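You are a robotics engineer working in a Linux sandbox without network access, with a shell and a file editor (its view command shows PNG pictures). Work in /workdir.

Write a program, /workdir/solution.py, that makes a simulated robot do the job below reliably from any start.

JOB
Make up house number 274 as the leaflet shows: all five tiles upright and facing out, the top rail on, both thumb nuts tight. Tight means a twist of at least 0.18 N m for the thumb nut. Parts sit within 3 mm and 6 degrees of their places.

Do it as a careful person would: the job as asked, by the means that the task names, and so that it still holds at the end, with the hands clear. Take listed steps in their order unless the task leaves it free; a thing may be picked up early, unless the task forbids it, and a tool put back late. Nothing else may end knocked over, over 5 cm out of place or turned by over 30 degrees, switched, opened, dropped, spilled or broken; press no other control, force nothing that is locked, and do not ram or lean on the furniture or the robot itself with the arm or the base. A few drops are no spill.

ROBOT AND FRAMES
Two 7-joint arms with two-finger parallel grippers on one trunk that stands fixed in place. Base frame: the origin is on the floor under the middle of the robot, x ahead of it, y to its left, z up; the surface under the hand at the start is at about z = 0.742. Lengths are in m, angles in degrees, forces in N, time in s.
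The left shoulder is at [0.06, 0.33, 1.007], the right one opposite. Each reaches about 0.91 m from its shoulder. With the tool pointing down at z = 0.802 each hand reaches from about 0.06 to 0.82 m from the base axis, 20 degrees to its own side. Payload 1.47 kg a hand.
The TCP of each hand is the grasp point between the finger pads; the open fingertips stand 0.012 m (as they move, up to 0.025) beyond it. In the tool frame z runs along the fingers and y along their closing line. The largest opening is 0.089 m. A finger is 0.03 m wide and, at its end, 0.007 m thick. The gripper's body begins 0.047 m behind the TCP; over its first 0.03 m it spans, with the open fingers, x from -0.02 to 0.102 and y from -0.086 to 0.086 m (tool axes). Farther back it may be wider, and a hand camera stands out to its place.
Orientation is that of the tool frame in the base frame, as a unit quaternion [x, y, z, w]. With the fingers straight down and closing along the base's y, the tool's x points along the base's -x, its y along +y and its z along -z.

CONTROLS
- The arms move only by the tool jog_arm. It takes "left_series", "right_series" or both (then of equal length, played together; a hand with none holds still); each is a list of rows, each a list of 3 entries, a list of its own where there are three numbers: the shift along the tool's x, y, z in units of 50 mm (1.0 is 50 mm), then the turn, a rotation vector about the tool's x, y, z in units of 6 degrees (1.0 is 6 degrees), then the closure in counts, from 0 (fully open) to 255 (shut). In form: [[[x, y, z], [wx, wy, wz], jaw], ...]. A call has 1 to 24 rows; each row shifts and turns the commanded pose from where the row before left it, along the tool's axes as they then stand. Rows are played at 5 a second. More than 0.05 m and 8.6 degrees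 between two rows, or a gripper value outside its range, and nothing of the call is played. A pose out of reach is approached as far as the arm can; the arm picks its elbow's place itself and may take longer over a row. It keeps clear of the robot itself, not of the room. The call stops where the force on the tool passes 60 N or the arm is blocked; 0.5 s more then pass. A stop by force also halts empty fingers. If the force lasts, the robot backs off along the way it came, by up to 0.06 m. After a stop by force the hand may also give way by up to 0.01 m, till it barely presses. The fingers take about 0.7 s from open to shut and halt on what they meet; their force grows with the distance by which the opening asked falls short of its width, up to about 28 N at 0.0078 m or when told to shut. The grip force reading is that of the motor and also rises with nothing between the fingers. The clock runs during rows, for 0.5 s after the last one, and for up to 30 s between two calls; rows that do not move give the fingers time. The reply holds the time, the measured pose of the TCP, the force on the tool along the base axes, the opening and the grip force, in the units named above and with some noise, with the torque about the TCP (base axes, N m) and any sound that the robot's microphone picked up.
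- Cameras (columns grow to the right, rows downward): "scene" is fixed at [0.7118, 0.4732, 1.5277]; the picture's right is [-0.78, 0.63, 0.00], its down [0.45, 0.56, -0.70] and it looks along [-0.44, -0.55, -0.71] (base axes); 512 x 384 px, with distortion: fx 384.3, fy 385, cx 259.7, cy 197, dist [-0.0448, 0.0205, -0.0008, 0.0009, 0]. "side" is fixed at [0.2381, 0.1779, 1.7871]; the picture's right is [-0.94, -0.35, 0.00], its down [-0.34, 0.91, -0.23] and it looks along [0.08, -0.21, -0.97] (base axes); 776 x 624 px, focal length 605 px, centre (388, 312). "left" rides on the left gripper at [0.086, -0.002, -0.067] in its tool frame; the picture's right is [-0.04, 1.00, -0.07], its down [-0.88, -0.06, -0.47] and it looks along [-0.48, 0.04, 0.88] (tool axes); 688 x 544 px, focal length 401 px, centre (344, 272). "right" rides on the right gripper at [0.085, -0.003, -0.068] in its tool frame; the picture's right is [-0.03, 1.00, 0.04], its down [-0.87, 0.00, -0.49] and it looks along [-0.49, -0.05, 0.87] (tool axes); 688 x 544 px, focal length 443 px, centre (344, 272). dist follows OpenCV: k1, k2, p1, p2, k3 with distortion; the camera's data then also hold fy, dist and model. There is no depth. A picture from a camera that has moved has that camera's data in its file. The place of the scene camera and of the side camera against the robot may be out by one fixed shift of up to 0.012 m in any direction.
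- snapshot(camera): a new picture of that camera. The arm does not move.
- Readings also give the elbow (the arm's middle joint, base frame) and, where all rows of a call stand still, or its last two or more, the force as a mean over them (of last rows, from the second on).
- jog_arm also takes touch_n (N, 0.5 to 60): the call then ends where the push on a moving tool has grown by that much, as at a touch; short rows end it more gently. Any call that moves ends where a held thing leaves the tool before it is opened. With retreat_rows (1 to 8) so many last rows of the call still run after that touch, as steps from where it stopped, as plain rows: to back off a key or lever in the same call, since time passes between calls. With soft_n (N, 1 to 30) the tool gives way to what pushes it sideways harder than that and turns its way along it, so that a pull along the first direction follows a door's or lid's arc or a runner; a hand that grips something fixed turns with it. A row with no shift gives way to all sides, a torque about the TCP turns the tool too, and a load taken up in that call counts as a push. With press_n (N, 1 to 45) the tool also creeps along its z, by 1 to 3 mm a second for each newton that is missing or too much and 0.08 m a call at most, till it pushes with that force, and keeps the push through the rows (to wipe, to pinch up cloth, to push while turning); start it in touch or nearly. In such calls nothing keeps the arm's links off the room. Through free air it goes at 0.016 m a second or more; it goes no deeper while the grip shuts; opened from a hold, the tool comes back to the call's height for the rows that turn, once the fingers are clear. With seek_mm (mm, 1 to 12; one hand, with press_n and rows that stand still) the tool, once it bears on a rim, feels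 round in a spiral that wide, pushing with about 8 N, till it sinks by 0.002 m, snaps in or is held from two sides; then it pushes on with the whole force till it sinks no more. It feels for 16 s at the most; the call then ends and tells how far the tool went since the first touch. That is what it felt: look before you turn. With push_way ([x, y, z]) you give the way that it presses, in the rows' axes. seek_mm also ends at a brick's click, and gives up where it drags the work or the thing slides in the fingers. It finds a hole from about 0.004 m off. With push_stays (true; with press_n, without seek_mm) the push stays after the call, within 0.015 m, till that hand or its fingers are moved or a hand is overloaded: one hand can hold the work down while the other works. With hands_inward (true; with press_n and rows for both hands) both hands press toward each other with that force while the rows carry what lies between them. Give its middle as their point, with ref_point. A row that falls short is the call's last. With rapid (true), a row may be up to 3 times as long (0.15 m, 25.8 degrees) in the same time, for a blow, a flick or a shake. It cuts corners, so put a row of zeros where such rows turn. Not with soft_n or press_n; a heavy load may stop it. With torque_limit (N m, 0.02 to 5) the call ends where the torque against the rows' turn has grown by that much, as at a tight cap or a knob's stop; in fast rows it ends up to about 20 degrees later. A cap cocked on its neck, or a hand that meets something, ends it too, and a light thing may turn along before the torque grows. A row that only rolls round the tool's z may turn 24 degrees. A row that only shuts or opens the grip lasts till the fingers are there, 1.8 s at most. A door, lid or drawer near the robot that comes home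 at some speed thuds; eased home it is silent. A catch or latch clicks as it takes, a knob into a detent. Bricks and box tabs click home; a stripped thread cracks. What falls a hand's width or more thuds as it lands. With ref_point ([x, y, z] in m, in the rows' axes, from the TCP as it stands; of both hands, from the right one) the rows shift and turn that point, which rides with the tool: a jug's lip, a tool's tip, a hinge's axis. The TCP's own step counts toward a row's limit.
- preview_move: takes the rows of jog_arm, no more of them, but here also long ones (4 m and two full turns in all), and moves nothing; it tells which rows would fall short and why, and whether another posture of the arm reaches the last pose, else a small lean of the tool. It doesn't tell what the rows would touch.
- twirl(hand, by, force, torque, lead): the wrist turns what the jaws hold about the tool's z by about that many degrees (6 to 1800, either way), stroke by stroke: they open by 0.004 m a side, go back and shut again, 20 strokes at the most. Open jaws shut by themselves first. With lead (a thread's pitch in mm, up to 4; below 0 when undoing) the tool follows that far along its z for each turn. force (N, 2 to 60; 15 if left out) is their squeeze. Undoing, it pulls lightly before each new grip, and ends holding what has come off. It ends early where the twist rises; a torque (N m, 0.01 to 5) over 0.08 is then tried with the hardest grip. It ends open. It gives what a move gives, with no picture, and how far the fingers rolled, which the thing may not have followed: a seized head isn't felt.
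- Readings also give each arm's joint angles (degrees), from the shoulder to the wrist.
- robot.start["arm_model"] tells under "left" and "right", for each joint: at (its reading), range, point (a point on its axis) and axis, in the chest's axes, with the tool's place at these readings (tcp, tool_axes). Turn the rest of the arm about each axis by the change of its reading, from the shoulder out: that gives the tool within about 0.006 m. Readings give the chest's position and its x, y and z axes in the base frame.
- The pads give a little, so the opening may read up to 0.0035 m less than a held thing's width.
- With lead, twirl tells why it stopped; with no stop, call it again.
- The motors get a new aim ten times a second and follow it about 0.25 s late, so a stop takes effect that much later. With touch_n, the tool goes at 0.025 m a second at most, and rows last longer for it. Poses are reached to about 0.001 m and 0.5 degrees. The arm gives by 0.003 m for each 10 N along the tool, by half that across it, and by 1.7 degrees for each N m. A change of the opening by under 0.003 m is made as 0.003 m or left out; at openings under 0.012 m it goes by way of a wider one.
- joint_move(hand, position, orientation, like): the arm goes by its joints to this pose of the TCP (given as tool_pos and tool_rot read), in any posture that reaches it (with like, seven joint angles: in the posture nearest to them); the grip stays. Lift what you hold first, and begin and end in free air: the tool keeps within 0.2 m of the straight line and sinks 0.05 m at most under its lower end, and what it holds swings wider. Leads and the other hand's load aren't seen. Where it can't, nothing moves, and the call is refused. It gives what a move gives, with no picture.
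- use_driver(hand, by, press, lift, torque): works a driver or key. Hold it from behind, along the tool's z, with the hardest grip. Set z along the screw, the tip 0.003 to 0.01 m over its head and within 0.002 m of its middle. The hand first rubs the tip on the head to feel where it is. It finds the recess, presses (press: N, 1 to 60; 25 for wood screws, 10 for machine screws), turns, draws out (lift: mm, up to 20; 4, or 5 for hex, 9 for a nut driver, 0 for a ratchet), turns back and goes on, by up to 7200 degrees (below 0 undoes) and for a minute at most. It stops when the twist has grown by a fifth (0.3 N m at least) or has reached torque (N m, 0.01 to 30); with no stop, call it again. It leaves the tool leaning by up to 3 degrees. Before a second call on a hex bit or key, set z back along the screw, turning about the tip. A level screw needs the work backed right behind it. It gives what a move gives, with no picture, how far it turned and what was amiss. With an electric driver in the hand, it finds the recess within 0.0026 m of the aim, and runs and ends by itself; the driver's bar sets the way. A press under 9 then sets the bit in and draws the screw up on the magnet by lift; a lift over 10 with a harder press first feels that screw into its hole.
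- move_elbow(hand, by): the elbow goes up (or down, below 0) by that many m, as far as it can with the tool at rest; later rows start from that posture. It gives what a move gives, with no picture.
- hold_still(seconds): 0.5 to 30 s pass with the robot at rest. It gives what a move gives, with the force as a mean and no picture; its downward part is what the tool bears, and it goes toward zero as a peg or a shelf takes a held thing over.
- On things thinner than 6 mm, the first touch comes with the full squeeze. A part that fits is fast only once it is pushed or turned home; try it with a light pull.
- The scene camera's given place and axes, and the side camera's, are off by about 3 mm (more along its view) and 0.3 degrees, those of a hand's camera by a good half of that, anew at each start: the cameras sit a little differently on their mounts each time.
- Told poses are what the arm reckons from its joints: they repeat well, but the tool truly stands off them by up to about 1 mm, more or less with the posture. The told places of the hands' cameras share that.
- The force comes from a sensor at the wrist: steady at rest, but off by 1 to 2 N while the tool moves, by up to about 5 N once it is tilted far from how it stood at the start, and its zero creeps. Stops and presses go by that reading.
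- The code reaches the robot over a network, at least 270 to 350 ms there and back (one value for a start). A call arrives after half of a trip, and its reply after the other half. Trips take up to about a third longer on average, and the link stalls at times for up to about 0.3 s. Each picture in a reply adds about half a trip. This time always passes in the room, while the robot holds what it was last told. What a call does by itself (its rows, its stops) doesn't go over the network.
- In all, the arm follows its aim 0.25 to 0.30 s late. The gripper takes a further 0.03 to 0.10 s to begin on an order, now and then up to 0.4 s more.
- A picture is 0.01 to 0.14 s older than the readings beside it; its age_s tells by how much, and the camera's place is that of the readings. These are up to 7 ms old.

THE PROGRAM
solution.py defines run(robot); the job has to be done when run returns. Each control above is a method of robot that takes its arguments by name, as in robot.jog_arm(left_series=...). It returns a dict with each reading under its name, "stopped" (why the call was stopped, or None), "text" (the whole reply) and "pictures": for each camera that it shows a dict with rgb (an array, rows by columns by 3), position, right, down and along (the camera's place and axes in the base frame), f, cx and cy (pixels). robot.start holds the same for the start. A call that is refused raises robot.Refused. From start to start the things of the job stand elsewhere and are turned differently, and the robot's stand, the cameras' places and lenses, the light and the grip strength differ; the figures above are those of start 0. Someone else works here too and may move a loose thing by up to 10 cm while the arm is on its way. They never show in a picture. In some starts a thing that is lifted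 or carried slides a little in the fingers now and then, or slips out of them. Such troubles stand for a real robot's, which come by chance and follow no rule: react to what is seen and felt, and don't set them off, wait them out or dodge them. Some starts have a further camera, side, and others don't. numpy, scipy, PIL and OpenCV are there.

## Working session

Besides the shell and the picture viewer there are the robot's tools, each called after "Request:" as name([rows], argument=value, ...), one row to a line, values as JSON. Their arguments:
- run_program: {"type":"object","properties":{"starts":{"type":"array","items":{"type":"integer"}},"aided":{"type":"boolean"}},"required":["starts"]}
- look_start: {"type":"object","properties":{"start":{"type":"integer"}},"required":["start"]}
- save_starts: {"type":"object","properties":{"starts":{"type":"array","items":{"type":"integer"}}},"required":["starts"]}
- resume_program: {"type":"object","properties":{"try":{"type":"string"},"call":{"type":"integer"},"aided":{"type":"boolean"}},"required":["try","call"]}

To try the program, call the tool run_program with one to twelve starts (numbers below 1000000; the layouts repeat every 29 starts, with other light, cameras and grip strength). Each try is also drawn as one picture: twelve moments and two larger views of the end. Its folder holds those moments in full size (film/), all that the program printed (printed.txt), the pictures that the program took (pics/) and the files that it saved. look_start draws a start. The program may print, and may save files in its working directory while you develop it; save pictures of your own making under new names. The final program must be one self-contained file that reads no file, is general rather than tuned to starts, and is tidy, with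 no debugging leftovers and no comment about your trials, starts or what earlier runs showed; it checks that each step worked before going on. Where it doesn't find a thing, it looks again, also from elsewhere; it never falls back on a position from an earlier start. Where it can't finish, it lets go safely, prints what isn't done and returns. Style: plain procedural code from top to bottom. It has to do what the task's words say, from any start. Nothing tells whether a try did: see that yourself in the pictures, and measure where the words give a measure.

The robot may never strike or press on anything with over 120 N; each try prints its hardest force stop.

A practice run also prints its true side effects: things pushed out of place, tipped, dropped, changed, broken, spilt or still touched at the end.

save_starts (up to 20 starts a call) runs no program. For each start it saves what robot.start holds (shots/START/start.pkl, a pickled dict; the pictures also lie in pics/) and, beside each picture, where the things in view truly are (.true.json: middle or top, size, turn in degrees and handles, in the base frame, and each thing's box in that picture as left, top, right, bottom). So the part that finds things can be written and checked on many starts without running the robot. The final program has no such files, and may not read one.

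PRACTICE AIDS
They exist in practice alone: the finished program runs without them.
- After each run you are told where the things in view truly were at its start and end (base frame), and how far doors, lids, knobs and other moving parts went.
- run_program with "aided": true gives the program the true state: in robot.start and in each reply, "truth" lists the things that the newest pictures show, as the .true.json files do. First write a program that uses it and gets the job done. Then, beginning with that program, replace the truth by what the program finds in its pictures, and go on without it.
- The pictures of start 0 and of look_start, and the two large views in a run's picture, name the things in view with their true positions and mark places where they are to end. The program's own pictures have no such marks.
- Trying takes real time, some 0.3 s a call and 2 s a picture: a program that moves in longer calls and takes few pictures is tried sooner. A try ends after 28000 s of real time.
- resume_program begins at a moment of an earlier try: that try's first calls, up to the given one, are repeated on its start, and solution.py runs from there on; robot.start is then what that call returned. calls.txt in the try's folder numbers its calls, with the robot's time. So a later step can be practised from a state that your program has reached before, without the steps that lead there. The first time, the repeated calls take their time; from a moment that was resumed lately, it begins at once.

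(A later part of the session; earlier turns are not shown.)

```bash
cd /workdir && cat parts/40_vision.py parts/45_move.py
```

```text
# ---------------------------------------------------------------- pictures

def camera_pose(picture):
    axes = np.column_stack([picture["right"], picture["down"], picture["along"]])
    return pose(picture["position"], Rotation.from_matrix(axes).as_matrix())


def as_view(hand, picture, opening):
    return {"hand": hand, "rgb": np.asarray(picture["rgb"], np.uint8), "f": picture["f"], "opening": opening,
            "centre": np.array([picture["cx"], picture["cy"]]) - 0.5,
            "tool": camera_pose(picture) @ inverse(rig[hand]["mount"])}


def photo(hand):
    return as_view(hand, call("snapshot", camera=hand)["pictures"][hand], width(hand))


def mount(hand):
    return rig[hand]["mount"] @ rig[hand]["trim"]


def camera(view):
    return view["tool"] @ mount(view["hand"])


def project(view, points):
    local = apply(inverse(camera(view)), points)
    return view["centre"] + view["f"] * local[..., :2] / np.maximum(local[..., 2:], 1e-3)


def sample(image, pixels):
    pixels = np.clip(pixels, -9, 9999).astype(np.float32)
    return np.concatenate([cv2.remap(image, pixels[row:row + 30000], None, cv2.INTER_LINEAR, None, cv2.BORDER_REPLICATE)
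                           for row in range(0, len(pixels), 30000)])


def in_picture(view, pixels, border=5):
    return ((pixels > border) & (pixels < np.array(view["rgb"].shape[1::-1]) - 1 - border)).all(-1)


def blurred(image, sigma):
    return cv2.GaussianBlur(image, (0, 0), sigma)


def tones(view):
    """The picture with its dark tones spread, so that edges on black parts count too."""
    if "tones" not in view:
        view["tones"] = blurred(np.sqrt(view["rgb"].astype(np.float32) + 6), 0.7)
    return view["tones"]


def placement(body):
    """Takes the points of a body's shape into the base frame."""
    return body["pose"] @ np.diag([body.get("scale", world["scale"])] * 3 + [1])


def fingers(view):
    """Both fingers as they stand in a view; y points away from the grip and z ends at the tip."""
    place = np.array([0, view["opening"] / 2, tip_reach(view["opening"])])
    return [{"shape": FINGER, "scale": 1.0, "pose": view["tool"] @ pose(rotation=turn_about(Z, half)) @ pose(place)}
            for half in (0, 180)]


def hidden(points, eye, bodies):
    """Which points a body screens from the eye."""
    screened = np.zeros(len(points), bool)
    for body in bodies:
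        to_body = np.linalg.inv(placement(body))
        start = apply(to_body, points).T.copy()
        rate = 1 / (apply(to_body, eye)[:, None] - start + 1e-12)
        for box in body["shape"]["boxes"]:
            low, high = (box[:, :1] + 0.1 * MM - start) * rate, (box[:, 1:] - 0.1 * MM - start) * rate
            screened |= np.minimum(low, high).max(0, initial=0) < np.maximum(low, high).min(0, initial=1)
    return screened


def in_sight(view, points, bodies=()):
    return in_picture(view, project(view, points)) & ~hidden(points, camera(view)[:3, 3], [*bodies, *fingers(view)])


def edges_in_view(body, view, others=(), crowded=False):
    """Points of the shape on edges that the view shows, their normals in the picture and their edges' numbers."""
    eye = camera(view)[:3, 3]
    skip = int(np.clip(norm(body["pose"][:3, 3] - eye) / 0.12, 1, 3)) if len(body["shape"]["edges"]) > 600 else 1
    edges, numbers = body["shape"]["edges"][::skip], body["shape"]["numbers"][::skip]
    points = apply(placement(body), edges[:, 0])
    tangents, first, second = (edges[:, k] @ body["pose"][:3, :3].T for k in (1, 2, 3))
    sight = unit(eye - points)
    facing = ((first * sight).sum(1) >= 0).astype(int) + ((second * sight).sum(1) >= 0)
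    keep = (facing > 0) & (np.abs((tangents * sight).sum(1)) < 0.97) & in_picture(view, project(view, points))
    keep[keep] = in_sight(view, points[keep], [body, *(item for item in others if item is not body)])
    pixels = project(view, points[keep])
    normals = unit(project(view, points[keep] + MM * tangents[keep]) - pixels)[:, ::-1] * [1, -1]
    clear = np.ones(len(pixels), bool)
    if not crowded and len(pixels):
        i, j = cKDTree(pixels).query_pairs(4.5, output_type="ndarray").T
        apart = np.abs(((pixels[i] - pixels[j]) * normals[i]).sum(1))
        clash = (np.abs((normals[i] * normals[j]).sum(1)) > 0.995) & (apart > 0.4) & (apart < 3)
        clear[np.r_[i[clash], j[clash]]] = False
        clear |= facing[keep] == 1
    return edges[keep, 0][clear], normals[clear], numbers[keep][clear]


def nearest_edges(view, pixels, normals, radius):
    """How far along each normal the picture has an edge (pixels), and how clear it is (0 to 1)."""
    steps = np.arange(-radius - 1, radius + 1.01, 0.5)
    line = pixels[:, None] + steps[:, None] * normals[:, None]
    tangents = (normals[:, ::-1] * [1, -1])[:, None]
    profile = sum(sample(tones(view), line + k * tangents) for k in (-2, -1, 0, 1, 2)) / 5
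    slope = norm(profile[:, 2:] - profile[:, :-2])
    before, middle, after = slope[:, :-2], slope[:, 1:-1], slope[:, 2:]
    merit = np.sqrt(middle) * np.exp(-0.5 * (steps[2:-2] / (0.8 * radius)) ** 2) * (middle >= before) * (middle > after)
    best = np.arange(len(pixels)), merit.argmax(1)
    before, middle, after = before[best], middle[best], after[best]
    offsets = steps[2:-2][best[1]] + np.clip(0.25 * (before - after) / np.minimum(before - 2 * middle + after, -1e-6), -1, 1)
    return offsets, (merit[best] > 0) * middle ** 2 / (middle ** 2 + 0.3 ** 2)


# ---------------------------------------------------------------- fitting shapes to pictures

def spread(x, y, z, about_x, about_y, about_z):
    """Uncertainty along and about a body's own axes, from mm and degrees."""
    return np.maximum(np.r_[np.array([x, y, z]) * MM, np.radians([about_x, about_y, about_z])], 1e-7)


def nudge(change, pivot=np.zeros(3)):
    return pose(change[:3] + pivot, turn(change[3:6])) @ pose(-pivot)


def edge_field(view, sigma):
    """Blurred strength of the picture's edges by their doubled direction."""
    if sigma not in view:
        dx, dy = (cv2.Sobel(tones(view), cv2.CV_32F, k, 1 - k, scale=0.125) for k in (1, 0))
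        xx, yy, xy = (dx * dx).sum(2), (dy * dy).sum(2), (dx * dy).sum(2)
        power = xx + yy + 1e-9
        field = np.dstack([xx - yy, 2 * xy]) / (power + 0.6 * np.sqrt(power))[..., None]
        view[sigma] = blurred(field, sigma) * max(1.0, sigma / 1.5)
    return view[sigma]


def search(body, views, sigmas, others=(), pivot=np.zeros(3), blurs=(6, 6, 3, 3, 1.5, 1.5, 0.6), count=300):
    """Coarse fit: draws poses round the best ones so far, against ever sharper edges."""
    random = np.random.default_rng(0)
    start, mean, covariance = body["pose"], np.zeros(6), np.eye(6)
    for sigma in blurs:
        draws = mean + random.standard_normal((count, 6)) @ np.linalg.cholesky(covariance).T
        draws[0] = mean
        turns = turn(draws[:, 3:] * sigmas[3:]).transpose(0, 2, 1)
        total, used = np.zeros(count), 1
        for view in views:
            local, normals, _ = edges_in_view(body, view, others, crowded=True)
            if len(local) < 8:
                continue
            local, (nx, ny) = local[::len(local) // 400 + 1], normals[::len(local) // 400 + 1].T
            points = (local * body.get("scale", world["scale"]) - pivot) @ turns + pivot + (draws * sigmas)[:, None, :3]
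            field = sample(edge_field(view, sigma), project(view, apply(start, points)))
            total += np.maximum(field[..., 0] * (nx * nx - ny * ny) + field[..., 1] * 2 * nx * ny, 0).sum(1)
            used += len(local)
        best = draws[np.argsort(0.001 * (draws ** 2) @ (sigmas > 1e-6) - total / used)[:count // 12]]
        mean = best[:3].mean(0)
        covariance = (best - mean).T @ (best - mean) / len(best) + 0.05 * covariance
        body["pose"] = start @ nudge(mean * sigmas, pivot)


def edge_terms(body, view, seen, radius):
    """Offsets to the picture's edges, their weights, the points and the offsets' rates by those points.

    The points of one edge share its error in the model, so a long edge counts little more than a short one.
    """
    local, normals, numbers = seen
    points = apply(placement(body), local)
    offsets, clarity = nearest_edges(view, project(view, points), normals, radius)
    seen_at = apply(inverse(camera(view)), points)
    rates = np.c_[normals, -(normals * seen_at[:, :2]).sum(1) / seen_at[:, 2]] * view["f"] / seen_at[:, 2:]
    shared = 0.15 ** 2 + (0.12 * MM * view["f"] / seen_at[:, 2]) ** 2
    weights = clarity / (1 + offsets ** 2 / (shared + (0.3 * radius) ** 2))
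    weights /= 0.6 + shared * np.bincount(numbers, weights)[numbers]
    return offsets, weights, points, rates @ camera(view)[:3, :3].T


def twist_rates(points, rates, frame):
    return np.c_[rates @ frame[:3, :3], np.cross(points - frame[:3, 3], rates) @ frame[:3, :3]]


def refine(body, views, sigmas, others=(), pivot=np.zeros(3), radii=(4, 2.5, 2), expected=None):
    """Fine fit by least squares on the edges, held to the expected pose where the pictures say little."""
    anchor = (body["pose"] if expected is None else expected) @ pose(pivot)
    for radius in radii:
        sights = [(view, edges_in_view(body, view, others)) for view in views]
        for _ in range(3):
            centre = body["pose"] @ pose(pivot)
            moved = inverse(anchor) @ centre
            matrix, pull = np.diag(sigmas ** -2.0), -np.r_[moved[:3, 3], rotvec(moved[:3, :3])] / sigmas ** 2
            for view, seen in sights:
                if len(seen[0]):
                    offsets, weights, points, rates = edge_terms(body, view, seen, radius)
                    slopes = twist_rates(points, rates, centre)
                    matrix += slopes.T * weights @ slopes
                    pull += slopes.T @ (weights * offsets)
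            body["pose"] = body["pose"] @ nudge(np.linalg.solve(matrix, pull), pivot)


def agreement(body, views, others=()):
    """How well the pictures bear out a body's edges, from 0 to 1."""
    total, count = 0.0, 0
    for view in views:
        local, normals, _ = edges_in_view(body, view, others)
        if len(local):
            offsets, clarity = nearest_edges(view, project(view, apply(placement(body), local)), normals, 3)
            total += (clarity * np.exp(-0.5 * (offsets / 1.2) ** 2)).sum()
            count += len(local)
    return total / (count + 10)


def calibrate(bodies, views, radii=(5, 3, 2, 2)):
    """Fits the cameras' mounts, the parts' common scale and the table's height along with standing bodies.

    The fingers tie each camera to its tool; each view's own pose may give a little.
    """
    sigmas = np.r_[0.05, 0.01, np.tile(spread(2, 2, 4, 0.2, 0.2, 0.2), 2),
                   np.tile(spread(9, 9, 0.1, 0.03, 0.03, 5), len(bodies)),
                   np.tile(spread(0.3, 0.3, 0.3, 0.04, 0.04, 0.04), len(views))]
    slots = np.arange(2, len(sigmas)).reshape(-1, 6)
    total = np.zeros(len(sigmas))
    for hand, slot in zip(HANDS, slots):
        total[slot] = np.r_[rig[hand]["trim"][:3, 3], rotvec(rig[hand]["trim"][:3, :3])]
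    views = [dict(view, tones=tones(view)) for view in views]
    for radius in radii:
        sights = [[edges_in_view(body, view, world["things"]) for body in bodies + fingers(view)] for view in views]
        for _ in range(3):
            matrix, pull = np.diag(sigmas ** -2.0), -total / sigmas ** 2
            for view, view_slot, sight in zip(views, slots[2 + len(bodies):], sights):
                for index, (body, seen) in enumerate(zip(bodies + fingers(view), sight)):
                    if not len(seen[0]):
                        continue
                    offsets, weights, points, rates = edge_terms(body, view, seen, radius)
                    slopes, where = -twist_rates(points, rates, camera(view)), slots[HANDS.index(view["hand"])]
                    if index < len(bodies):
                        slopes = np.c_[slopes, ((points - body["pose"][:3, 3]) * rates).sum(1), rates[:, 2],
                                       twist_rates(points, rates, body["pose"]), -twist_rates(points, rates, view["tool"])]
                        where = np.r_[where, 0, 1, slots[2 + index], view_slot]
                    matrix[np.ix_(where, where)] += slopes.T * weights @ slopes
                    pull[where] += slopes.T @ (weights * offsets)
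            step = np.linalg.solve(matrix, pull)
            total += step
            world["scale"] *= 1 + step[0]
            world["table"] += step[1]
            for hand, slot in zip(HANDS, slots):
                rig[hand]["trim"] = rig[hand]["trim"] @ nudge(step[slot])
            for body, slot in zip(bodies, slots[2:]):
                body["pose"] = shifted(body["pose"] @ nudge(step[slot]), step[1] * Z)
            for view, slot in zip(views, slots[2 + len(bodies):]):
                view["tool"] = view["tool"] @ nudge(step[slot])


def trim_by_fingers(hand, views):
    """Shifts a camera's mount till both fingers stand where its pictures show them."""
    views = [view for view in views if view["hand"] == hand]
    for step, sigma in ((1.2 * MM, 3), (0.3 * MM, 1.5)):
        shifts = step * np.array(list(itertools.product(range(-6, 7), range(-6, 7), range(-10, 11))))
        total = -0.2 * (norm(shifts) / (3 * MM)) ** 2
        field = sum(edge_field(view, sigma) for view in views) / len(views)
        for finger in fingers(views[0]):
            local, normals, _ = edges_in_view(finger, views[0])
            points = apply(placement(finger), local) - (shifts @ camera(views[0])[:3, :3].T)[:, None]
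            nx, ny = normals.T
            total += (sample(field, project(views[0], points)) * np.c_[nx * nx - ny * ny, 2 * nx * ny]).sum((1, 2))
        rig[hand]["trim"] = rig[hand]["trim"] @ pose(shifts[total.argmax()])


# ---------------------------------------------------------------- moving among the things

def everything(*but):
    return [body for body in world["things"] if not any(body is item for item in but)]


def of_shape(outline):
    return [body for body in world["things"] if body["shape"] is outline]


def solids(bodies):
    """Middles and half axes of the bodies' boxes in the base frame."""
    placed = [(placement(body), body["shape"]["boxes"]) for body in bodies]
    return (np.concatenate([apply(matrix, boxes.mean(2)) for matrix, boxes in placed]),
            np.concatenate([np.diff(boxes) / 2 * matrix[:3, :3].T for matrix, boxes in placed]))


def clearance(movers, obstacles):
    """A lower bound, by separating axes, of the movers' distance from the obstacles and the table."""
    table = {"shape": SLAB, "pose": pose(world["table"] * Z)}
    (a, a_axes), (b, b_axes) = solids(movers), solids([table, *obstacles])
    i, j = np.nonzero((np.abs(a[:, None] - b) < np.abs(a_axes).sum(1)[:, None] + np.abs(b_axes).sum(1) + 0.04).all(2))
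    both = np.concatenate([a_axes[i], b_axes[j]], 1)
    ways = unit(np.concatenate([both, np.cross(a_axes[i][:, :, None], b_axes[j][:, None]).reshape(-1, 9, 3)], 1))
    apart = np.abs(ways @ (a[i] - b[j])[..., None])[..., 0] - np.abs(ways @ both.transpose(0, 2, 1)).sum(2)
    return apart.max(1).min(initial=0.04)


def gripper(hand, target, opening):
    joint = wrist(hand, target)
    forearm = pose(rig[hand]["shoulder"] + joint, turn_about(Z, heading(joint)))
    return fingers({"tool": target, "opening": opening}) + [{"shape": PALM, "scale": 1.0, "pose": target},
                                                            {"shape": FOREARM, "scale": 1.0, "pose": forearm}]


def room(hand, target):
    """The clearance that the hand, with what it holds, would have at the target."""
    held = rig[hand]["held"]
    load = [dict(held, pose=target @ inverse(tool(hand)) @ held["pose"])] if held else []
    return clearance(gripper(hand, target, max(width(hand), rig[hand]["opening"])) + load, everything(held))


def aloft(hand, target, level, back=0.0):
    """The target raised to a level, and drawn toward the shoulder by back or as far as the reach demands."""
    inward = -unit(wrist(hand, target) * (X + Y))
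    target = shifted(target, (level - target[2, 3]) * Z + back * inward * (slack(hand, target) < 0.25))
    drawn = [shifted(target, step * inward) for step in np.arange(0, 0.3, 0.005)]
    return next((place for place in drawn if slack(hand, place) > 0.02), target)


def travel(hand, target):
    """Goes to the target by the lowest route that keeps clear of everything; tells whether it got there."""
    ends = [(end, room(hand, end) - 2 * MM) for end in (tool(hand), target)]
    near = bool(gap(tool(hand), target)[0] < 0.08)
    top = max(tool(hand)[2, 3], target[2, 3], 0 if near else world["table"] + (0.2 if rig[hand]["held"] else 0.15))
    routes = [[]] * near + [[aloft(hand, end, top + rise, back) for end, _ in ends]
                            for rise in (0, 0.04, 0.08, 0.14, 0.2, 0.28) if top + rise < 1.25 for back in (0, 0.09)]
    best, most = None, -np.inf
    for route in routes:
        poses = path(hand, route + [target])
        spare = min(room(hand, step) - min(0.02, *(free + 0.25 * gap(step, end)[0] for end, free in ends))
                    for step in poses)
        if spare > most:
            best, most = poses, spare
        if spare > 0:
            break
    if most < -0.016 or follow(hand, best):
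        return False
    raise_elbow(hand)
    return np.all(np.less(gap(tool(hand), target), (0.006, 2.5)))


def park(hand):
    side = 1 if hand == "left" else -1
    rest = pose(rig[hand]["shoulder"] + [0.22, side * 0.15, 0.11], pointing(side * 20))
    if gap(tool(hand), rest)[0] > 0.02:
        travel(hand, rest)


def viewpoints(hands, point, toward, distance):
    """Hands and free poses from which they see the point, as nearly as may be from that direction."""
    options = []
    leans = [(0, 0), (-15, 0), (20, 0), (40, 0), (60, 0), (25, 70), (25, -70)]
    for hand, yaw, (lean, way), far in itertools.product(hands, range(-150, 151, 30), leans, (1, 1.3, 1.8)):
        outward = heading(point - rig[hand]["shoulder"])
        rotation = pointing(outward + yaw, lean, outward + way)
        ray = rotation @ mount(hand)[:3, :3] @ unit(Z - 0.15 * Y)
        target = pose(point - far * distance * ray - rotation @ mount(hand)[:3, 3], rotation)
        cost = (angle_between(-ray, toward) / 14) ** 2 + 5 * far + np.dot(gap(tool(hand), target), (2, 0.006))
        options.append((cost + strain(hand, target), hand, target))
    for cost, hand, target in sorted(options, key=lambda option: option[0]):
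        if cost < np.inf and room(hand, target) > 0.025:
            yield hand, target


def look_at(point, toward, distance, hands=HANDS):
    for hand, target in itertools.islice(viewpoints(hands, point, toward, distance), 4):
        park(other(hand))
        if not rig[hand]["held"]:
            rig[hand]["opening"] = OPEN
        if travel(hand, target):
            return photo(hand)
    raise RuntimeError("no hand gets to a place from which it could see the parts")
```

```bash
cd /workdir && cat parts/50_find.py parts/55_survey.py parts/57_read.py
```

```text
# ---------------------------------------------------------------- finding the parts

def warmth(view):
    """Wood, clay and brass against the grey room."""
    logs = np.log(blurred(view["rgb"].astype(np.float32), 1) + 8)
    ratio = logs[..., 0] - logs[..., 2]
    return np.clip((ratio - np.percentile(ratio, 35) - 0.1) / 0.4, 0, 2)


def darkness(view):
    """Narrow black things."""
    light = np.log(blurred(view["rgb"].astype(np.float32).mean(2), 1.5) + 4)
    size = int(view["f"] * 0.045 / (camera(view)[2, 3] - world["table"]))
    return np.clip(cv2.morphologyEx(light, cv2.MORPH_BLACKHAT, np.ones((size, size))) / 0.6, 0, 1) * (warmth(view) < 0.5)


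def patches(views, feature, size, count, others=(), cell=0.003):
    """Poses on the table where an oblong (length, width, height in mm) stands out most by the feature."""
    length, width, height = np.array(size) * MM * world["scale"]
    grid = np.stack(np.meshgrid(np.arange(0.12, 1.08, cell), np.arange(-0.95, 0.65, cell), world["table"] + height,
                                indexing="ij"), -1)[:, :, 0]
    total, weight = np.zeros((2, *grid.shape[:2]), np.float32)
    for view in views:
        pixels = project(view, grid)
        seen = in_picture(view, pixels)
        seen[seen] = in_sight(view, grid[seen], others)
        steep = seen * unit(camera(view)[:3, 3] - grid)[..., 2] ** 6
        total += steep * sample(feature(view), pixels)
        weight += steep
    plan = total / (weight + 0.02)
    reach = int(length / 2 / cell) + 8
    offsets = np.stack(np.meshgrid(*[np.arange(-reach, reach + 1) * cell] * 2, indexing="ij"), -1)
    yaws = np.arange(0, 180, 3 if length > 0.1 else 15)
    responses = []
    for yaw in yaws:
        beyond = np.abs(offsets @ turn_about(Z, yaw)[:2, :2]) - [length / 2, width / 2]
        core = beyond.max(2) <= 0
        rims = [(beyond[..., k] > 0.003) & (beyond[..., k] < 0.014) & (beyond[..., 1 - k] <= 0) for k in (0, 1)]
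        responses.append(cv2.filter2D(plan, -1, core / core.sum() - sum(rim / rim.sum() for rim in rims) / 2))
    best, yaw_index = np.max(responses, 0), np.argmax(responses, 0)
    found = []
    for _ in range(count):
        if best.max() < 0.08:
            break
        at = np.unravel_index(best.argmax(), best.shape)
        found.append(pose(grid[at] - height * Z, turn_about(Z, yaws[yaw_index[at]])))
        best[(np.abs(apply(inverse(found[-1]), grid))[..., :2] < [0.7 * length, 0.7 * width + 0.005]).all(2)] = 0
    return found


def on_part(body, x, y, z):
    """The pose at a nominal place (mm) of a body."""
    return body["pose"] @ pose(np.array([x, y, z]) * MM * world["scale"])


def half_turned(matrix):
    return matrix @ pose(rotation=turn_about(Z, 180))


def facing_robot(matrix):
    return matrix if matrix[:3, 1] @ matrix[:3, 3] > 0 else half_turned(matrix)


def fitted(outline, start, views, sigmas, **traits):
    body = {"shape": outline, "pose": start, **traits}
    views = [view for view in views if in_picture(view, project(view, start[:3, 3]), -40)]
    search(body, views, sigmas, everything())
    refine(body, views, sigmas, everything())
    body["fit"] = agreement(body, views, everything())
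    return body


def find_frame(views):
    """Finds the stand with its frame, and from them the kit's scale and the table's height."""
    starts = patches(views, lambda view: np.minimum(2 * warmth(view) + darkness(view), 1), (360, 70, 15), 6)
    for scales in ((0.95, 1.0, 1.05), np.arange(0.91, 1.11, 0.024)):
        trials = [fitted(FRAME, facing_robot(start), views, spread(14, 10, 7, 0, 0, 3), scale=scale)
                  for start in starts for scale in scales]
        best = max(trials, key=lambda trial: trial["fit"])
        starts = [shifted(best["pose"], (TABLE - best["pose"][2, 3]) / 2 * Z)]
    world["scale"], world["table"] = best["scale"], best["pose"][2, 3]
    world["frame"] = {"shape": FRAME, "pose": best["pose"]}
    world["things"] += [world["frame"]]
    calibrate(everything(), views, (8, 5, 3, 2))
    return agreement(world["frame"], views, everything()) > 0.55


def best_places(outline, views, feature, size, count):
    """Fits a shape to the likeliest patches on the table; the best fit comes first."""
    sigmas = spread(3 + size[0] / 30, 3 + size[1] / 8, 0, 0, 0, 3)
    trials = [fitted(outline, facing_robot(start), views, sigmas)
              for start in patches(views, feature, size, count, everything())
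              if gap(start, world["frame"]["pose"])[0] < 0.7]
    found = []
    for body in sorted(trials, key=lambda trial: -trial["fit"]):
        if body["fit"] > 0.52 and all(gap(body["pose"], item["pose"])[0] > 0.015 for item in found + everything()):
            found.append(body)
    return found


def find_holders(views):
    return best_places(HOLDER, views, warmth, (288, 56, 20), 5)


def find_rails(views):
    return best_places(RAIL, views, darkness, (320, 20, 11), 3)


def find_nuts(views):
    return [body for body in best_places(NUT, views, warmth, (22, 22, 11), 8) if is_brass_ring(body, views)]


def is_brass_ring(nut, views):
    """Whether the top is evenly yellow round a darker hole, in most pictures that show it."""
    spots = apply(placement(nut), (np.vstack([7.5 * spokes(24), 0 * Z]) + 12.8 * Z) * MM)
    votes = []
    for view in views:
        if in_sight(view, spots, everything()).all():
            logs = np.log(sample(view["rgb"], project(view, spots)[None])[0] + 8.0)
            red, green, blue = np.median(logs[:-1], 0)
            votes.append(green - blue > 0.2 and red > green - 0.1 and red - logs[-1, 0] > 0.1 and logs[:-1, 0].std() < 0.2)
    return 2 * sum(votes) >= max(len(votes), 1)


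def find_leaflet(views):
    """Finds the leaflet that leans behind the frame, so that the hands can keep off it."""
    turns = [pose(rotation=turn_about(Z, yaw) @ turn_about(X, -LEAFLET_LEAN)) for yaw in range(-28, 29, 4)]
    places = np.array([on_part(world["frame"], x, y, 5) @ turned
                       for x in range(-280, 281, 20) for y in range(40, 360, 10) for turned in turns])
    points, tangents = LEAFLET["edges"][::25, 0], LEAFLET["edges"][::25, 1]
    total = np.zeros(len(places))
    for view in views:
        here, there = (project(view, p @ places[:, :3, :3].transpose(0, 2, 1) + places[:, None, :3, 3])
                       for p in (points, points + MM * tangents))
        tx, ty = np.moveaxis(unit(there - here), -1, 0)
        field = sample(edge_field(view, 6), here)
        total += ((field[..., 0] * (ty * ty - tx * tx) - field[..., 1] * 2 * tx * ty) * in_picture(view, here)).sum(1)
    trials = [fitted(LEAFLET, places[total.argmax()], views, spread(20, 8, 1, 1, 0, 2), scale=scale)
              for scale in (0.92, 0.96, 1.0, 1.04, 1.08)]
    return dict(max(trials, key=lambda body: body["fit"]), shape=EASEL)


def overview(shift):
    """Pictures of the whole work area from high above, by each hand in turn."""
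    stations = {"right": [(0.48, -0.22, 22), (0.70, -0.18, 29), (0.65, -0.48, 29), (0.48, -0.58, 22)],
                "left": [(0.48, 0.02, 22), (0.69, 0.03, 29), (0.69, 0.28, 29), (0.48, 0.28, 22)]}
    views = []
    for hand, places in stations.items():
        park(other(hand))
        rig[hand]["opening"] = OPEN
        for x, y, lean in places:
            rotation = pointing(0, lean)
            travel(hand, pose(np.array([x, y, 1.23]) + shift - rotation @ mount(hand)[:3, 3], rotation))
            views.append(photo(hand))
    return views


def survey():
    """Finds every part of the kit; if one is missing, it looks again from other places."""
    views = [as_view(hand, rig["robot"].start["pictures"][hand], width(hand)) for hand in HANDS]
    for hand in HANDS:
        glide(hand, aloft(hand, tool(hand), 1.12, 0.05), 0.04)
    for shift in OVERVIEW_SHIFTS:
        views += overview(shift)
        world.update(scale=1.0, table=TABLE, things=[])
        for hand in HANDS:
            trim_by_fingers(hand, views)
        if not find_frame(views):
            continue
        world["things"] += [find_leaflet(views)]
        world["things"] += find_holders(views)[:2]
        world["things"] += [{"shape": TILE, "pose": on_part(holder, x, 0, SLOT_FLOOR + 40), "holder": holder}
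                            for holder in of_shape(HOLDER) for x in SLOTS]
        world["things"] += find_rails(views)[:1]
        world["things"] += find_nuts(views)[:2]
        if [len(of_shape(outline)) for outline in (HOLDER, RAIL, NUT)] == [2, 1, 2]:
            return views
    raise RuntimeError("the frame, the two holders, the rail and the two nuts were not all found")


# ---------------------------------------------------------------- reading the tiles

FACES = ("sprig", "1", "2", "4", "5", "7", "9")
# The ink on the middle of each face, in cells of 3 mm.
GLYPHS = """
............ ............ ............ ............ ............ ............ ............
............ ............ ............ ............ ............ ............ ............
.....+#-.... ............ ............ ............ ............ ............ ............
..-++##++-.. .....-++.... ..-+++#+-... .......+#-.. ...++++++... ..-+++++++-. ...-++++-...
..+####+##.. ...-+##+.... ..-+..-##-.. ......+##-.. ...######... ..-#######.. ..-##..##...
..+######+.. ...--+#+.... ..-+...+#+.. .....-+##-.. ...+........ ..-+....++.. ..+#+..+#+..
..-######+.. .....+#+.... .......+#+.. .....+-##-.. ...+........ ..--....#-.. ..##+..+#+..
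..+#+#####.. .....+#+.... .......##+.. ....-+.##-.. ...+........ .......++... ..##+..+##..
..-++####+.. .....+#+.... ......-##-.. ...-+..##-.. ...#++++-... .......#-... ..+#+..-##..
....-##+.... .....+#+.... ......+#-... ...+-..##-.. ...-..-##-.. ......+#.... ..-##+-+##..
.....-+..... .....+#+.... .....+#-.... ..-+...##-.. .......+#+.. ......#+.... ....-+-+##..
.--...-...-- .....+#+.... ....++...... ..##+++###-. .......-##.. .....+#-.... .......+#+..
.++-..-.-++. .....+#+.... ...++....... ..+++++##+-. ..-....-##.. ....-#+..... ..--...+#+..
.-++-.-.++-. .....+#+.... ..-#++++++.. .......##-.. ..+-...+#+.. ....+#-..... ..+-..-##...
..-++.--++.. ...--##+--.. ..+#######.. .......##-.. ..++--+#+... ....#+...... ..-#--+#-...
...++--++-.. ...-------.. ............ ............ ..------.... ....--...... ...----.....
....----.... ............ ............ ............ ............ ............ ............
...----....- ............ ...--......- ...--....... ............ ...--....... ............
""".split()


def face_seen(matrix, views, others):
    """The likeness and name of the glyph that best matches the front of a tile at that pose."""
    grid = np.stack(np.meshgrid(np.arange(-21.5, 22), -4.2, np.arange(33.5, -27, -1)), -1)[0].transpose(1, 0, 2)
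    spots = apply(matrix, grid * MM * world["scale"])
    best = (0.0, "")
    for view in views:
        slant = unit(matrix[:3, 3] - camera(view)[:3, 3]) @ matrix[:3, 1]
        if slant > 0.25 and in_sight(view, spots[6:-6:6, 6:-6:6].reshape(-1, 3), others).mean() > 0.9:
            patch = blurred(sample(tones(view), project(view, spots))[..., 1], 1.2)
            patch /= np.percentile(patch, 88, axis=1, keepdims=True)
            for index, name in enumerate(FACES):
                glyph = np.float32([["#+-.".index(cell) for cell in row] for row in GLYPHS[index::len(FACES)]])
                likeness = cv2.matchTemplate(patch, cv2.resize(glyph, None, fx=3, fy=3), cv2.TM_CCOEFF_NORMED).max()
                best = max(best, (float(likeness), name))
    return best


def read_tile(tile, views):
    """Names a tile's face if a picture shows it clearly, and turns its pose so that the face is its front."""
    sides = [(*face_seen(matrix, views, everything(tile)), matrix) for matrix in (tile["pose"], half_turned(tile["pose"]))]
    likeness, name, matrix = max(sides, key=lambda side: side[0])
    if likeness > 0.8:
        tile.update(face=name, pose=matrix)


def read_tiles(views):
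    """Looks at both sides of the holders till the five tiles of the number are known."""
    tiles = of_shape(TILE)
    looks = [(holder, 50, side, 0.3) for holder in of_shape(HOLDER) for side in (1, -1)]
    for body, height, side, distance in looks + [(tile, 0, side, 0.2) for tile in tiles for side in (1, -1)]:
        unread = [tile for tile in tiles if "face" not in tile and (body is tile or body is tile["holder"])]
        if not unread:
            continue
        holder = unread[0]["holder"]
        for _ in range(2):
            view = look_at(on_part(body, 0, 0, height)[:3, 3], unit(side * body["pose"][:3, 1] + Z), distance)
            if still_there(holder, [view]):
                break
            find_again(holder)
        views.append(view)
        for tile in unread:
            read_tile(tile, views)
        faces = [tile.get("face") for tile in tiles]
        if all(faces.count(face) >= NUMBER.count(face) for face in NUMBER):
            return
    raise RuntimeError("the five tiles of the number were not all recognised")
```

```bash
cd /workdir && cat parts/60_plan.py parts/65_handle.py parts/70_job.py
```

```text
# ---------------------------------------------------------------- choosing a hold

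def grip(low, yaw, lean, across, spare, cost=0.0, cant=0, along=0):
    """A way to hold a part: the tool's pose in the part's axes, the fingers' lowest corner at the height low.

    across is the part's width between the pads and spare what they open beyond it; all lengths in mm.
    """
    across *= MM * world["scale"]
    slant = np.radians(lean)
    tip = np.array([along + 11 * np.sin(2 * slant), 0, low * world["scale"] + 15 * abs(np.sin(slant)) + 0.3 * abs(cant)])
    hold = pose(rotation=turn_about(Z, yaw)) @ pose(tip * MM, turn_about(X, cant) @ pointing(0, lean))
    return {"hold": hold @ pose(-tip_reach(across) * Z), "width": across, "opening": across + spare * MM,
            "steady": abs(along) <= 50, "cost": cost + (lean / 28) ** 2 + (cant / 2.5) ** 2 + (along / 25) ** 2}


def grips(body):
    if body["shape"] is TILE:
        return [grip(low, yaw + half, lean, across, spare, cost) for half in (0, 180) for lean in range(-60, 61, 10)
                for low, yaw, across, spare, cost in ((21, 0, 8, 18, 0), (24, 90, 50, 8, 2))]
    if body["shape"] is RAIL:
        return [grip(2, 0, lean, 20, 9, 0, cant, along) for lean in range(-30, 61, 15) for cant in range(-12, 13, 3)
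                for along in range(-100, 101, 25) if abs(along) <= 50 or cant == 0]
    return [grip(2, 0, lean, 25, 12) for lean in range(-20, 61, 10)]


def alike(body, matrix):
    """All poses in which the part is the same as in this one."""
    step = 15 if body["shape"] is NUT else 180 if body["shape"] is RAIL else 360
    return [matrix @ pose(rotation=turn_about(Z, yaw)) for yaw in range(0, 360, step)]


def fits(hand, target, opening, body):
    """Whether the gripper has room at the target, apart from the body that it is to hold."""
    parts = gripper(hand, target, opening)
    return clearance(parts[:2], everything(body)) > 1.2 * MM and clearance(parts[2:], everything(body)) > 6 * MM


def easiest(body, way, place, last=False):
    """How the hand best holds the body at a place: the cost, the body's pose and the height of letting go."""
    hand, is_tile = way["hand"], body["shape"] is TILE
    places = alike(body, place)
    steps = [(0, 0), (0.03, 0), (0.09, 0)] if is_tile else [(0, 0), (0.035, 0)]
    if last and body["shape"] is NUT:
        steps += [(0, -60)]
    targets = [[shifted(matrix, rise * Z) @ pose(rotation=turn_about(Z, yaw)) @ way["hold"] for rise, yaw in steps]
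               for matrix in places]
    costs = [max(strain(hand, target) for target in row) for row in targets]
    opening = way["width"] + 5 * MM if last else way["opening"]
    for index in np.argsort(costs)[:np.isfinite(costs).sum() if way["steady"] or not last else 0]:
        for drop in np.arange(0, 0.041, 0.004) if last and is_tile else (0,):
            if all(fits(hand, shifted(target, max(drop - rise, 0) * Z), opening, body)
                   for target, (rise, _) in zip(targets[index], steps)):
                return costs[index] + 60 * drop, places[index], drop
    return np.inf, None, 0


def bay(index):
    return on_part(world["frame"], BAYS[index], -0.3, BAY_FLOOR + 40)


def stopovers(body):
    """Free places where a body can be set down for a new hold."""
    if body["shape"] is TILE:
        seats = [on_part(holder, x, 0, SLOT_FLOOR + 40) for holder in of_shape(HOLDER) for x in SLOTS]
        seats = [seat for seat in seats + [bay(index) for index in range(len(BAYS))]
                 if all(gap(seat, item["pose"])[0] > 0.03 for item in everything(body))]
        return seats + [half_turned(seat) for seat in seats]
    places = [on_part(world["frame"], x, y, 0) for x in (-120, -40, 40, 120) for y in (-90, -115)]
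    return [place for place in places if clearance([dict(body, pose=shifted(place, 0.009 * Z))], everything(body)) > 0.008]


def plan(body, goal):
    """The first of the moves, each in one hold, that take a body to its goal most easily."""
    ways = [dict(way, hand=hand) for way in grips(body) for hand in HANDS]
    tolls = np.array([way["cost"] + 5 * body.get("failed", []).count(index) + 14 for index, way in enumerate(ways)])
    table = [[easiest(body, way, place, last) for way in ways] for place, last in ((body["pose"], False), (goal, True))]
    if min(toll + start[0] + end[0] for toll, start, end in zip(tolls, *table)) > 28:
        table += [[easiest(body, way, place) for way in ways] for place in stopovers(body)]
    costs = np.array([[entry[0] for entry in row] for row in table])
    legs = costs[:, None] + costs + tolls
    totals = legs[0, 1:] + shortest_path(legs.min(2), indices=1)[1:, None]
    stop, index = np.unravel_index(totals.argmin(), totals.shape)
    _, end, drop = table[stop + 1][index]
    return dict(ways[index], index=index, cost=totals.min(), start=table[0][index][1], goal=end, drop=drop, last=stop == 0)


def plan_strokes(nut, descent):
    """The hold, its first pose and the angle of the strokes with which a nut is run down most quickly."""
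    best = {"cost": np.inf}
    for way, hand in itertools.product(grips(nut), HANDS):
        places = alike(nut, nut["pose"])
        costs = np.array([strain(hand, place @ way["hold"]) for place in places])
        for index in np.flatnonzero(np.isfinite(costs)):
            if not fits(hand, shifted(places[index] @ way["hold"], -descent * Z), way["opening"], nut):
                costs[index] = np.inf
        for count, index in itertools.product(range(2, 13, 2), range(len(places))):
            cost = way["cost"] + costs[np.arange(index - count, index + 1)].max() + 60 / count
            if cost < best["cost"]:
                best = dict(way, hand=hand, cost=cost, start=places[index], angle=15 * count)
    return best


# ---------------------------------------------------------------- keeping track of a part

def refit(body, views, sigmas, pivot=np.zeros(3)):
    """The pose near a body's expected one that the pictures bear out best; notes how well as its fit."""
    others, best = everything(body), {"fit": -1}
    for breadth in (0, 1, 3):
        trial = dict(body)
        if breadth:
            search(trial, views, breadth * sigmas, others, pivot)
        refine(trial, views, max(breadth, 1) * sigmas / 2, others, pivot, (6, 4, 3), body["pose"])
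        trial["fit"] = agreement(trial, views, others)
        if trial["fit"] > best["fit"] + 0.05 + 0.02 * breadth:
            best = trial
        if best["fit"] > 0.7:
            break
    body["fit"] = best["fit"]
    return best["pose"]


def still_there(body, views):
    """Refits a resting body to new pictures; False if they don't show it about where it was."""
    matrix = refit(body, views, spread(2, 2, 0.5, 1, 0, 1.5) if body["shape"] is TILE else spread(2, 2, 0.5, 0, 0, 0.7))
    if body["fit"] > 0.45:
        move_with_tiles(body, matrix)
    return body["fit"] > 0.45


def move_with_tiles(body, matrix):
    for tile in of_shape(TILE):
        if tile["holder"] is body:
            tile["pose"] = matrix @ inverse(body["pose"]) @ tile["pose"]
    body["pose"] = matrix


def see_in_hand(body, move, view):
    """Refits a held body; between the pads it can only slide and pivot."""
    closing = np.round(np.abs(move["hold"][:3, 1]))
    sigmas = spread(*(2.5 - 2.2 * closing), *(0.3 + 2.2 * closing))
    if body["shape"] is RAIL:
        sigmas[[0, 3]] = 1e-7, 0.005 + abs(move["hold"][2, 1])
    matrix = refit(body, [view], sigmas, apply(move["hold"], (tip_reach(move["width"]) - 8 * MM) * Z))
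    if body["fit"] > 0.35:
        body["pose"] = matrix
    return body["fit"] > 0.35 and holds(move)


def see_seat(move, base, views):
    """Refits the body on which a move is to end, and moves its goal along."""
    before = base["pose"]
    refine(base, views, spread(1.5, 1.5, 0.3, 0, 0, 0.05), everything())
    move["goal"] = base["pose"] @ inverse(before) @ move["goal"]
    return agreement(base, views, everything())


def find_again(body):
    raise RuntimeError("a part is lost")


# ---------------------------------------------------------------- handling a part

def holds(move):
    return -4.5 * MM < width(move["hand"]) - move["width"] < 3 * MM


def reach_for(body, move):
    """Brings the open fingers round the body, looking on the way; tells whether they got there."""
    hand = move["hand"]
    body["pose"] = move["start"]
    park(other(hand))
    rig[hand]["opening"] = move["opening"]
    target = body["pose"] @ move["hold"]
    if not travel(hand, aloft(hand, target, target[2, 3] + 0.05)):
        return False
    for rise in (0.025, 0):
        if not still_there(body, [photo(hand)]):
            return False
        if glide(hand, shifted(body["pose"] @ move["hold"], rise * Z), 0.005, touch_n=6):
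            return False
    if not still_there(body, [photo(hand)]):
        return False
    settle(hand, body["pose"] @ move["hold"])
    return True


def take(body, move):
    """Takes hold of the body as the move says and lifts it; tells whether the hand has it."""
    hand = move["hand"]
    if not reach_for(body, move):
        return False
    set_jaws(hand, 0)
    if not holds(move):
        return False
    height = 0.075 if body.get("holder") is world["frame"] else 0.035
    rig[hand]["held"], body["holder"] = body, None
    return not lift(hand, height, 0.009) and holds(move)


def line_up(body, move, rise, base=None):
    """Looks at the held body and at the base of its goal, and brings its foot straight above the goal."""
    hand = move["hand"]
    view = photo(hand)
    if not see_in_hand(body, move, view):
        return False
    if base:
        see_seat(move, base, [view])
    hold = inverse(body["pose"]) @ tool(hand)
    foot = -40 * MM * Z * (body["shape"] is TILE)
    settle(hand, shifted(move["goal"] @ hold, rise * Z), apply(inverse(hold), foot))
    return holds(move)


def above_goal(body, move):
    return body["pose"][2, 3] - move["goal"][2, 3]


def sink(body, move, rise, stride, touch):
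    """Lowers the held body till it is rise above its goal or touches; returns how high it is then."""
    glide(move["hand"], shifted(aim(move["hand"]), (rise - above_goal(body, move)) * Z), stride, touch_n=touch)
    return above_goal(body, move)


def let_go(hand):
    rig[hand]["held"] = None
    set_jaws(hand, max(width(hand) + 7 * MM, 14 * MM))
    lift(hand, 0.04, 0.012)


def set_tile(tile, move):
    """Lowers a held tile into a bay of the frame or a slot of a holder."""
    hand = move["hand"]
    base = min([world["frame"], *of_shape(HOLDER)],
               key=lambda body: norm((inverse(body["pose"]) @ move["goal"])[:2, 3] * [1, 10]))
    rim = (BAY_RIM - BAY_FLOOR if base is world["frame"] else SLOT_RIM - SLOT_FLOOR) * MM * world["scale"]
    if not (travel(hand, shifted(move["goal"] @ move["hold"], (rim + 0.033) * Z)) and line_up(tile, move, rim + 0.025, base)):
        return False
    for across, along in ((0, 0), (0, 0), (1, 0), (-1, 0), (0, 1.5), (0, -1.5)):
        if not line_up(tile, move, rim + 0.005, base):
            return False
        if across or along:
            glide(hand, shifted(aim(hand), move["goal"][:3, :3] @ [along, across, 0] * MM))
        if sink(tile, move, rim - 0.01, 0.002, 4) < rim - 0.007:
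            sink(tile, move, move["drop"], 0.005, 6)
            tile["holder"] = base
            return True
        lift(hand, 0.008)
    return False


def set_on_table(body, move):
    hand = move["hand"]
    return (travel(hand, shifted(move["goal"] @ move["hold"], 0.035 * Z)) and line_up(body, move, 0.02)
            and sink(body, move, -0.002, 0.002, 4) < 0.005)


def set_rail(rail, move):
    """Lowers the held rail over both studs, probing along its length for the holes."""
    hand, seat = move["hand"], move["goal"]
    tips = (STUD_TOP - POST_TOP) * MM * world["scale"]
    if not (travel(hand, shifted(seat @ move["hold"], (tips + 0.017) * Z)) and line_up(rail, move, tips + 0.012)):
        return False
    for along, across in ((0, 0), (3, 0), (-3, 0), (6, 0), (-6, 0), (0, 2), (0, -2)):
        move["goal"] = seat @ pose(np.array([along, across, 0]) * MM)
        if not line_up(rail, move, tips + 0.004):
            return False
        sink(rail, move, tips - 0.004, 0.0015, 4)
        press_down(hand, 8, [aim(hand)] * 12, soft_n=2)
        if above_goal(rail, move) < 0.004:
            move["goal"] = seat
            return True
        lift(hand, tips + 0.008 - above_goal(rail, move), 0.004)
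    return False


def set_nut(nut, move):
    """Sets the held nut on its stud and turns it till a light pull shows that the thread has taken."""
    hand, rail = move["hand"], of_shape(RAIL)[0]
    tip = (STUD_TOP - POST_TOP + RAIL_LIP - RAIL_TOP) * MM * world["scale"]
    views = []
    for aside in (-15, 15):
        if not travel(hand, move["goal"] @ pose(np.array([-40, aside, 32]) * MM) @ move["hold"]):
            return False
        views.append(photo(hand))
    seat = inverse(rail["pose"]) @ move["goal"]
    still_there(rail, views)
    move["goal"] = rail["pose"] @ seat
    for attempt in range(4):
        if not (travel(hand, shifted(move["goal"] @ move["hold"], (tip + 0.015) * Z)) and line_up(nut, move, tip + 0.004)):
            return False
        sink(nut, move, tip - 0.005, 0.001, 3)
        press_down(hand, 5, [aim(hand)] * 4, **({"seek_mm": 3} if attempt else {"soft_n": 2}))
        press_down(hand, 4, [spun(aim(hand), nut["pose"][:3, 3], -angle) for angle in range(5, 61, 5)], torque_limit=0.25)
        if holds(move) and glide(hand, shifted(aim(hand), 0.006 * Z), 0.001, touch_n=7):
            sink(nut, move, tip - 0.002, 0.001, 9)
            move["goal"] = shifted(move["goal"], (tip - 0.002) * Z)
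            return True
        lift(hand, 0.01)
    return False


# ---------------------------------------------------------------- the steps of the leaflet

def bring(body, goal, set_in_place):
    """Takes a body to its goal, by way of other places where one hold won't do."""
    for _ in range(6):
        move = plan(body, goal())
        hand = move["hand"]
        if move["cost"] == np.inf:
            raise RuntimeError("no hand can take the part to its place")
        set_down = set_in_place if move["last"] or body["shape"] is TILE else set_on_table
        if not (take(body, move) and set_down(body, move)):
            photo(hand)
            raise RuntimeError("failed")
        let_go(hand)
        body["pose"] = move["goal"]
        still_there(body, [photo(hand)])
        if move["last"]:
            return


def run_down(nut):
    seat = on_part(of_shape(RAIL)[0], 0, 0, RAIL_TOP)[2, 3]
    move = plan_strokes(nut, nut["pose"][2, 3] - seat - 0.002)
    hand = move["hand"]
    if not reach_for(nut, move):
        return False
    centre = nut["pose"][:3, 3]
    glide(hand, shifted(aim(hand), (seat + 0.002 - centre[2]) * Z), 0.003, touch_n=6)
    rapid = bool(angle_between(move["hold"][:3, 2], -Z) < 15)
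    step = 15 if rapid else 7.5
    stroke = [spun(aim(hand), centre, -angle) for angle in np.arange(0, move["angle"] + 1, step)]
    stops = 0
    for turned in range(0, 3600, move["angle"]):
        rig[hand]["opening"] = 0
        if stops:
            stopped = follow(hand, [spun(aim(hand), centre, -angle) for angle in np.arange(0, 31, 1.5)], torque_limit=0.3)
        else:
            stopped = follow(hand, [aim(hand)] + stroke[1:], torque_limit=0.25, rapid=rapid)
        if not holds(move):
            return False
        stops = stops + 1 if stopped else 0
        if stops == 3:
            let_go(hand)
            return True
        rig[hand]["opening"] = move["opening"]
        reached = int(gap(aim(hand), stroke[0])[1] / step - 0.01)
        follow(hand, [aim(hand)] + stroke[reached::-1], rapid=rapid)
    return False


def fit_tile(index):
    tiles = [tile for tile in of_shape(TILE) if tile.get("face") == NUMBER[index] and tile["holder"] is not world["frame"]]
    bring(min(tiles, key=lambda tile: plan(tile, bay(index))["cost"]), lambda: bay(index), set_tile)


def fit_rail():
    rail, frame = of_shape(RAIL)[0], world["frame"]
    still_there(rail, [look_at(rail["pose"][:3, 3], Z, 0.3)])
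    bring(rail, lambda: on_part(frame, 0, 0, POST_TOP - RAIL_LIP), set_rail)


def fit_nut(x):
    rail, frame = of_shape(RAIL)[0], world["frame"]
    goal = on_part(frame, x, 0, POST_TOP - RAIL_LIP + RAIL_TOP)
    nuts = [nut for nut in of_shape(NUT) if nut["pose"][2, 3] < world["table"] + 0.05]
    nut = min(nuts, key=lambda nut: gap(nut["pose"], goal)[0])
    bring(nut, lambda: min((on_part(rail, end, 0, RAIL_TOP) for end in STUDS), key=lambda seat: gap(seat, goal)[0]), set_nut)
    if not run_down(nut):
        raise RuntimeError("nut not tight")


def run(robot):
    set_up(robot)
    try:
        read_tiles(survey())
        for index in (0, 4, 1, 2, 3):
            fit_tile(index)
        fit_rail()
        for x in STUDS:
            fit_nut(x)
    except RuntimeError as trouble:
        print("Not done:", trouble)
        return
    for hand in HANDS:
        park(hand)
```

```bash
cd /workdir && ls runs | tail -8; cat dev/l.sh; grep -n "set_nut" runs/021_start86/log.txt | cut -c1-100; grep -n "set_nut" runs/021_start58/log.txt | cut -c1-100
```

```text
018_start37
019_start37
020_start37
021_start58
021_start60
021_start79
021_start86
022_start60
#!/bin/bash
# compact log: dev/l.sh file from to
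sed -n "${2:-1},${3:-\$}p" $1 | grep -v -E 'snapshot|>see_|>still_|<travel True|>settle|>line_up|>sink|<let_go|>let_go|>plan|>reach_for|<look_at|>travel|<line_up True' | sed -E 's/ q \[[^]]*\]//; s/jog_arm \{(left|right)_series=/j/; s/ +\[t[0-9]+ r[0-9]+\]//; s/\{hold=.*\}//; s/^ +//; s/push_way=\[[^]]*\]//; s/ \((left|right) hand\): the force on the tool changed.*/ touch/' | cut -c1-${W:-170}
673: >set_nut NUT<534.8 193.2 770.2 y-1.4 t0.1@89> fit0.73 {hold=<-5.2 0.0 30.7 y0.0 t40.0@0> width=
723: <set_nut False NUT<820.1 113.7 885.1 y11.6 t0.8@41> fit0.62
557: >set_nut NUT<374.8 216.0 777.6 y-1.2 t0.0@-128> fit0.81 {hold=<0.0 0.0 27.0 y0.0 t0.0@0> width=
587: <set_nut True NUT<511.3 21.8 870.8 y-108.7 t0.2@80> fit0.79
680: >set_nut NUT<494.1 -411.7 777.5 y-91.5 t0.0@-107> fit0.74 {hold=<0.0 0.0 27.0 y0.0 t0.0@0> widt
711: <set_nut True NUT<493.0 -299.7 869.5 y26.8 t0.5@51> fit0.79
```

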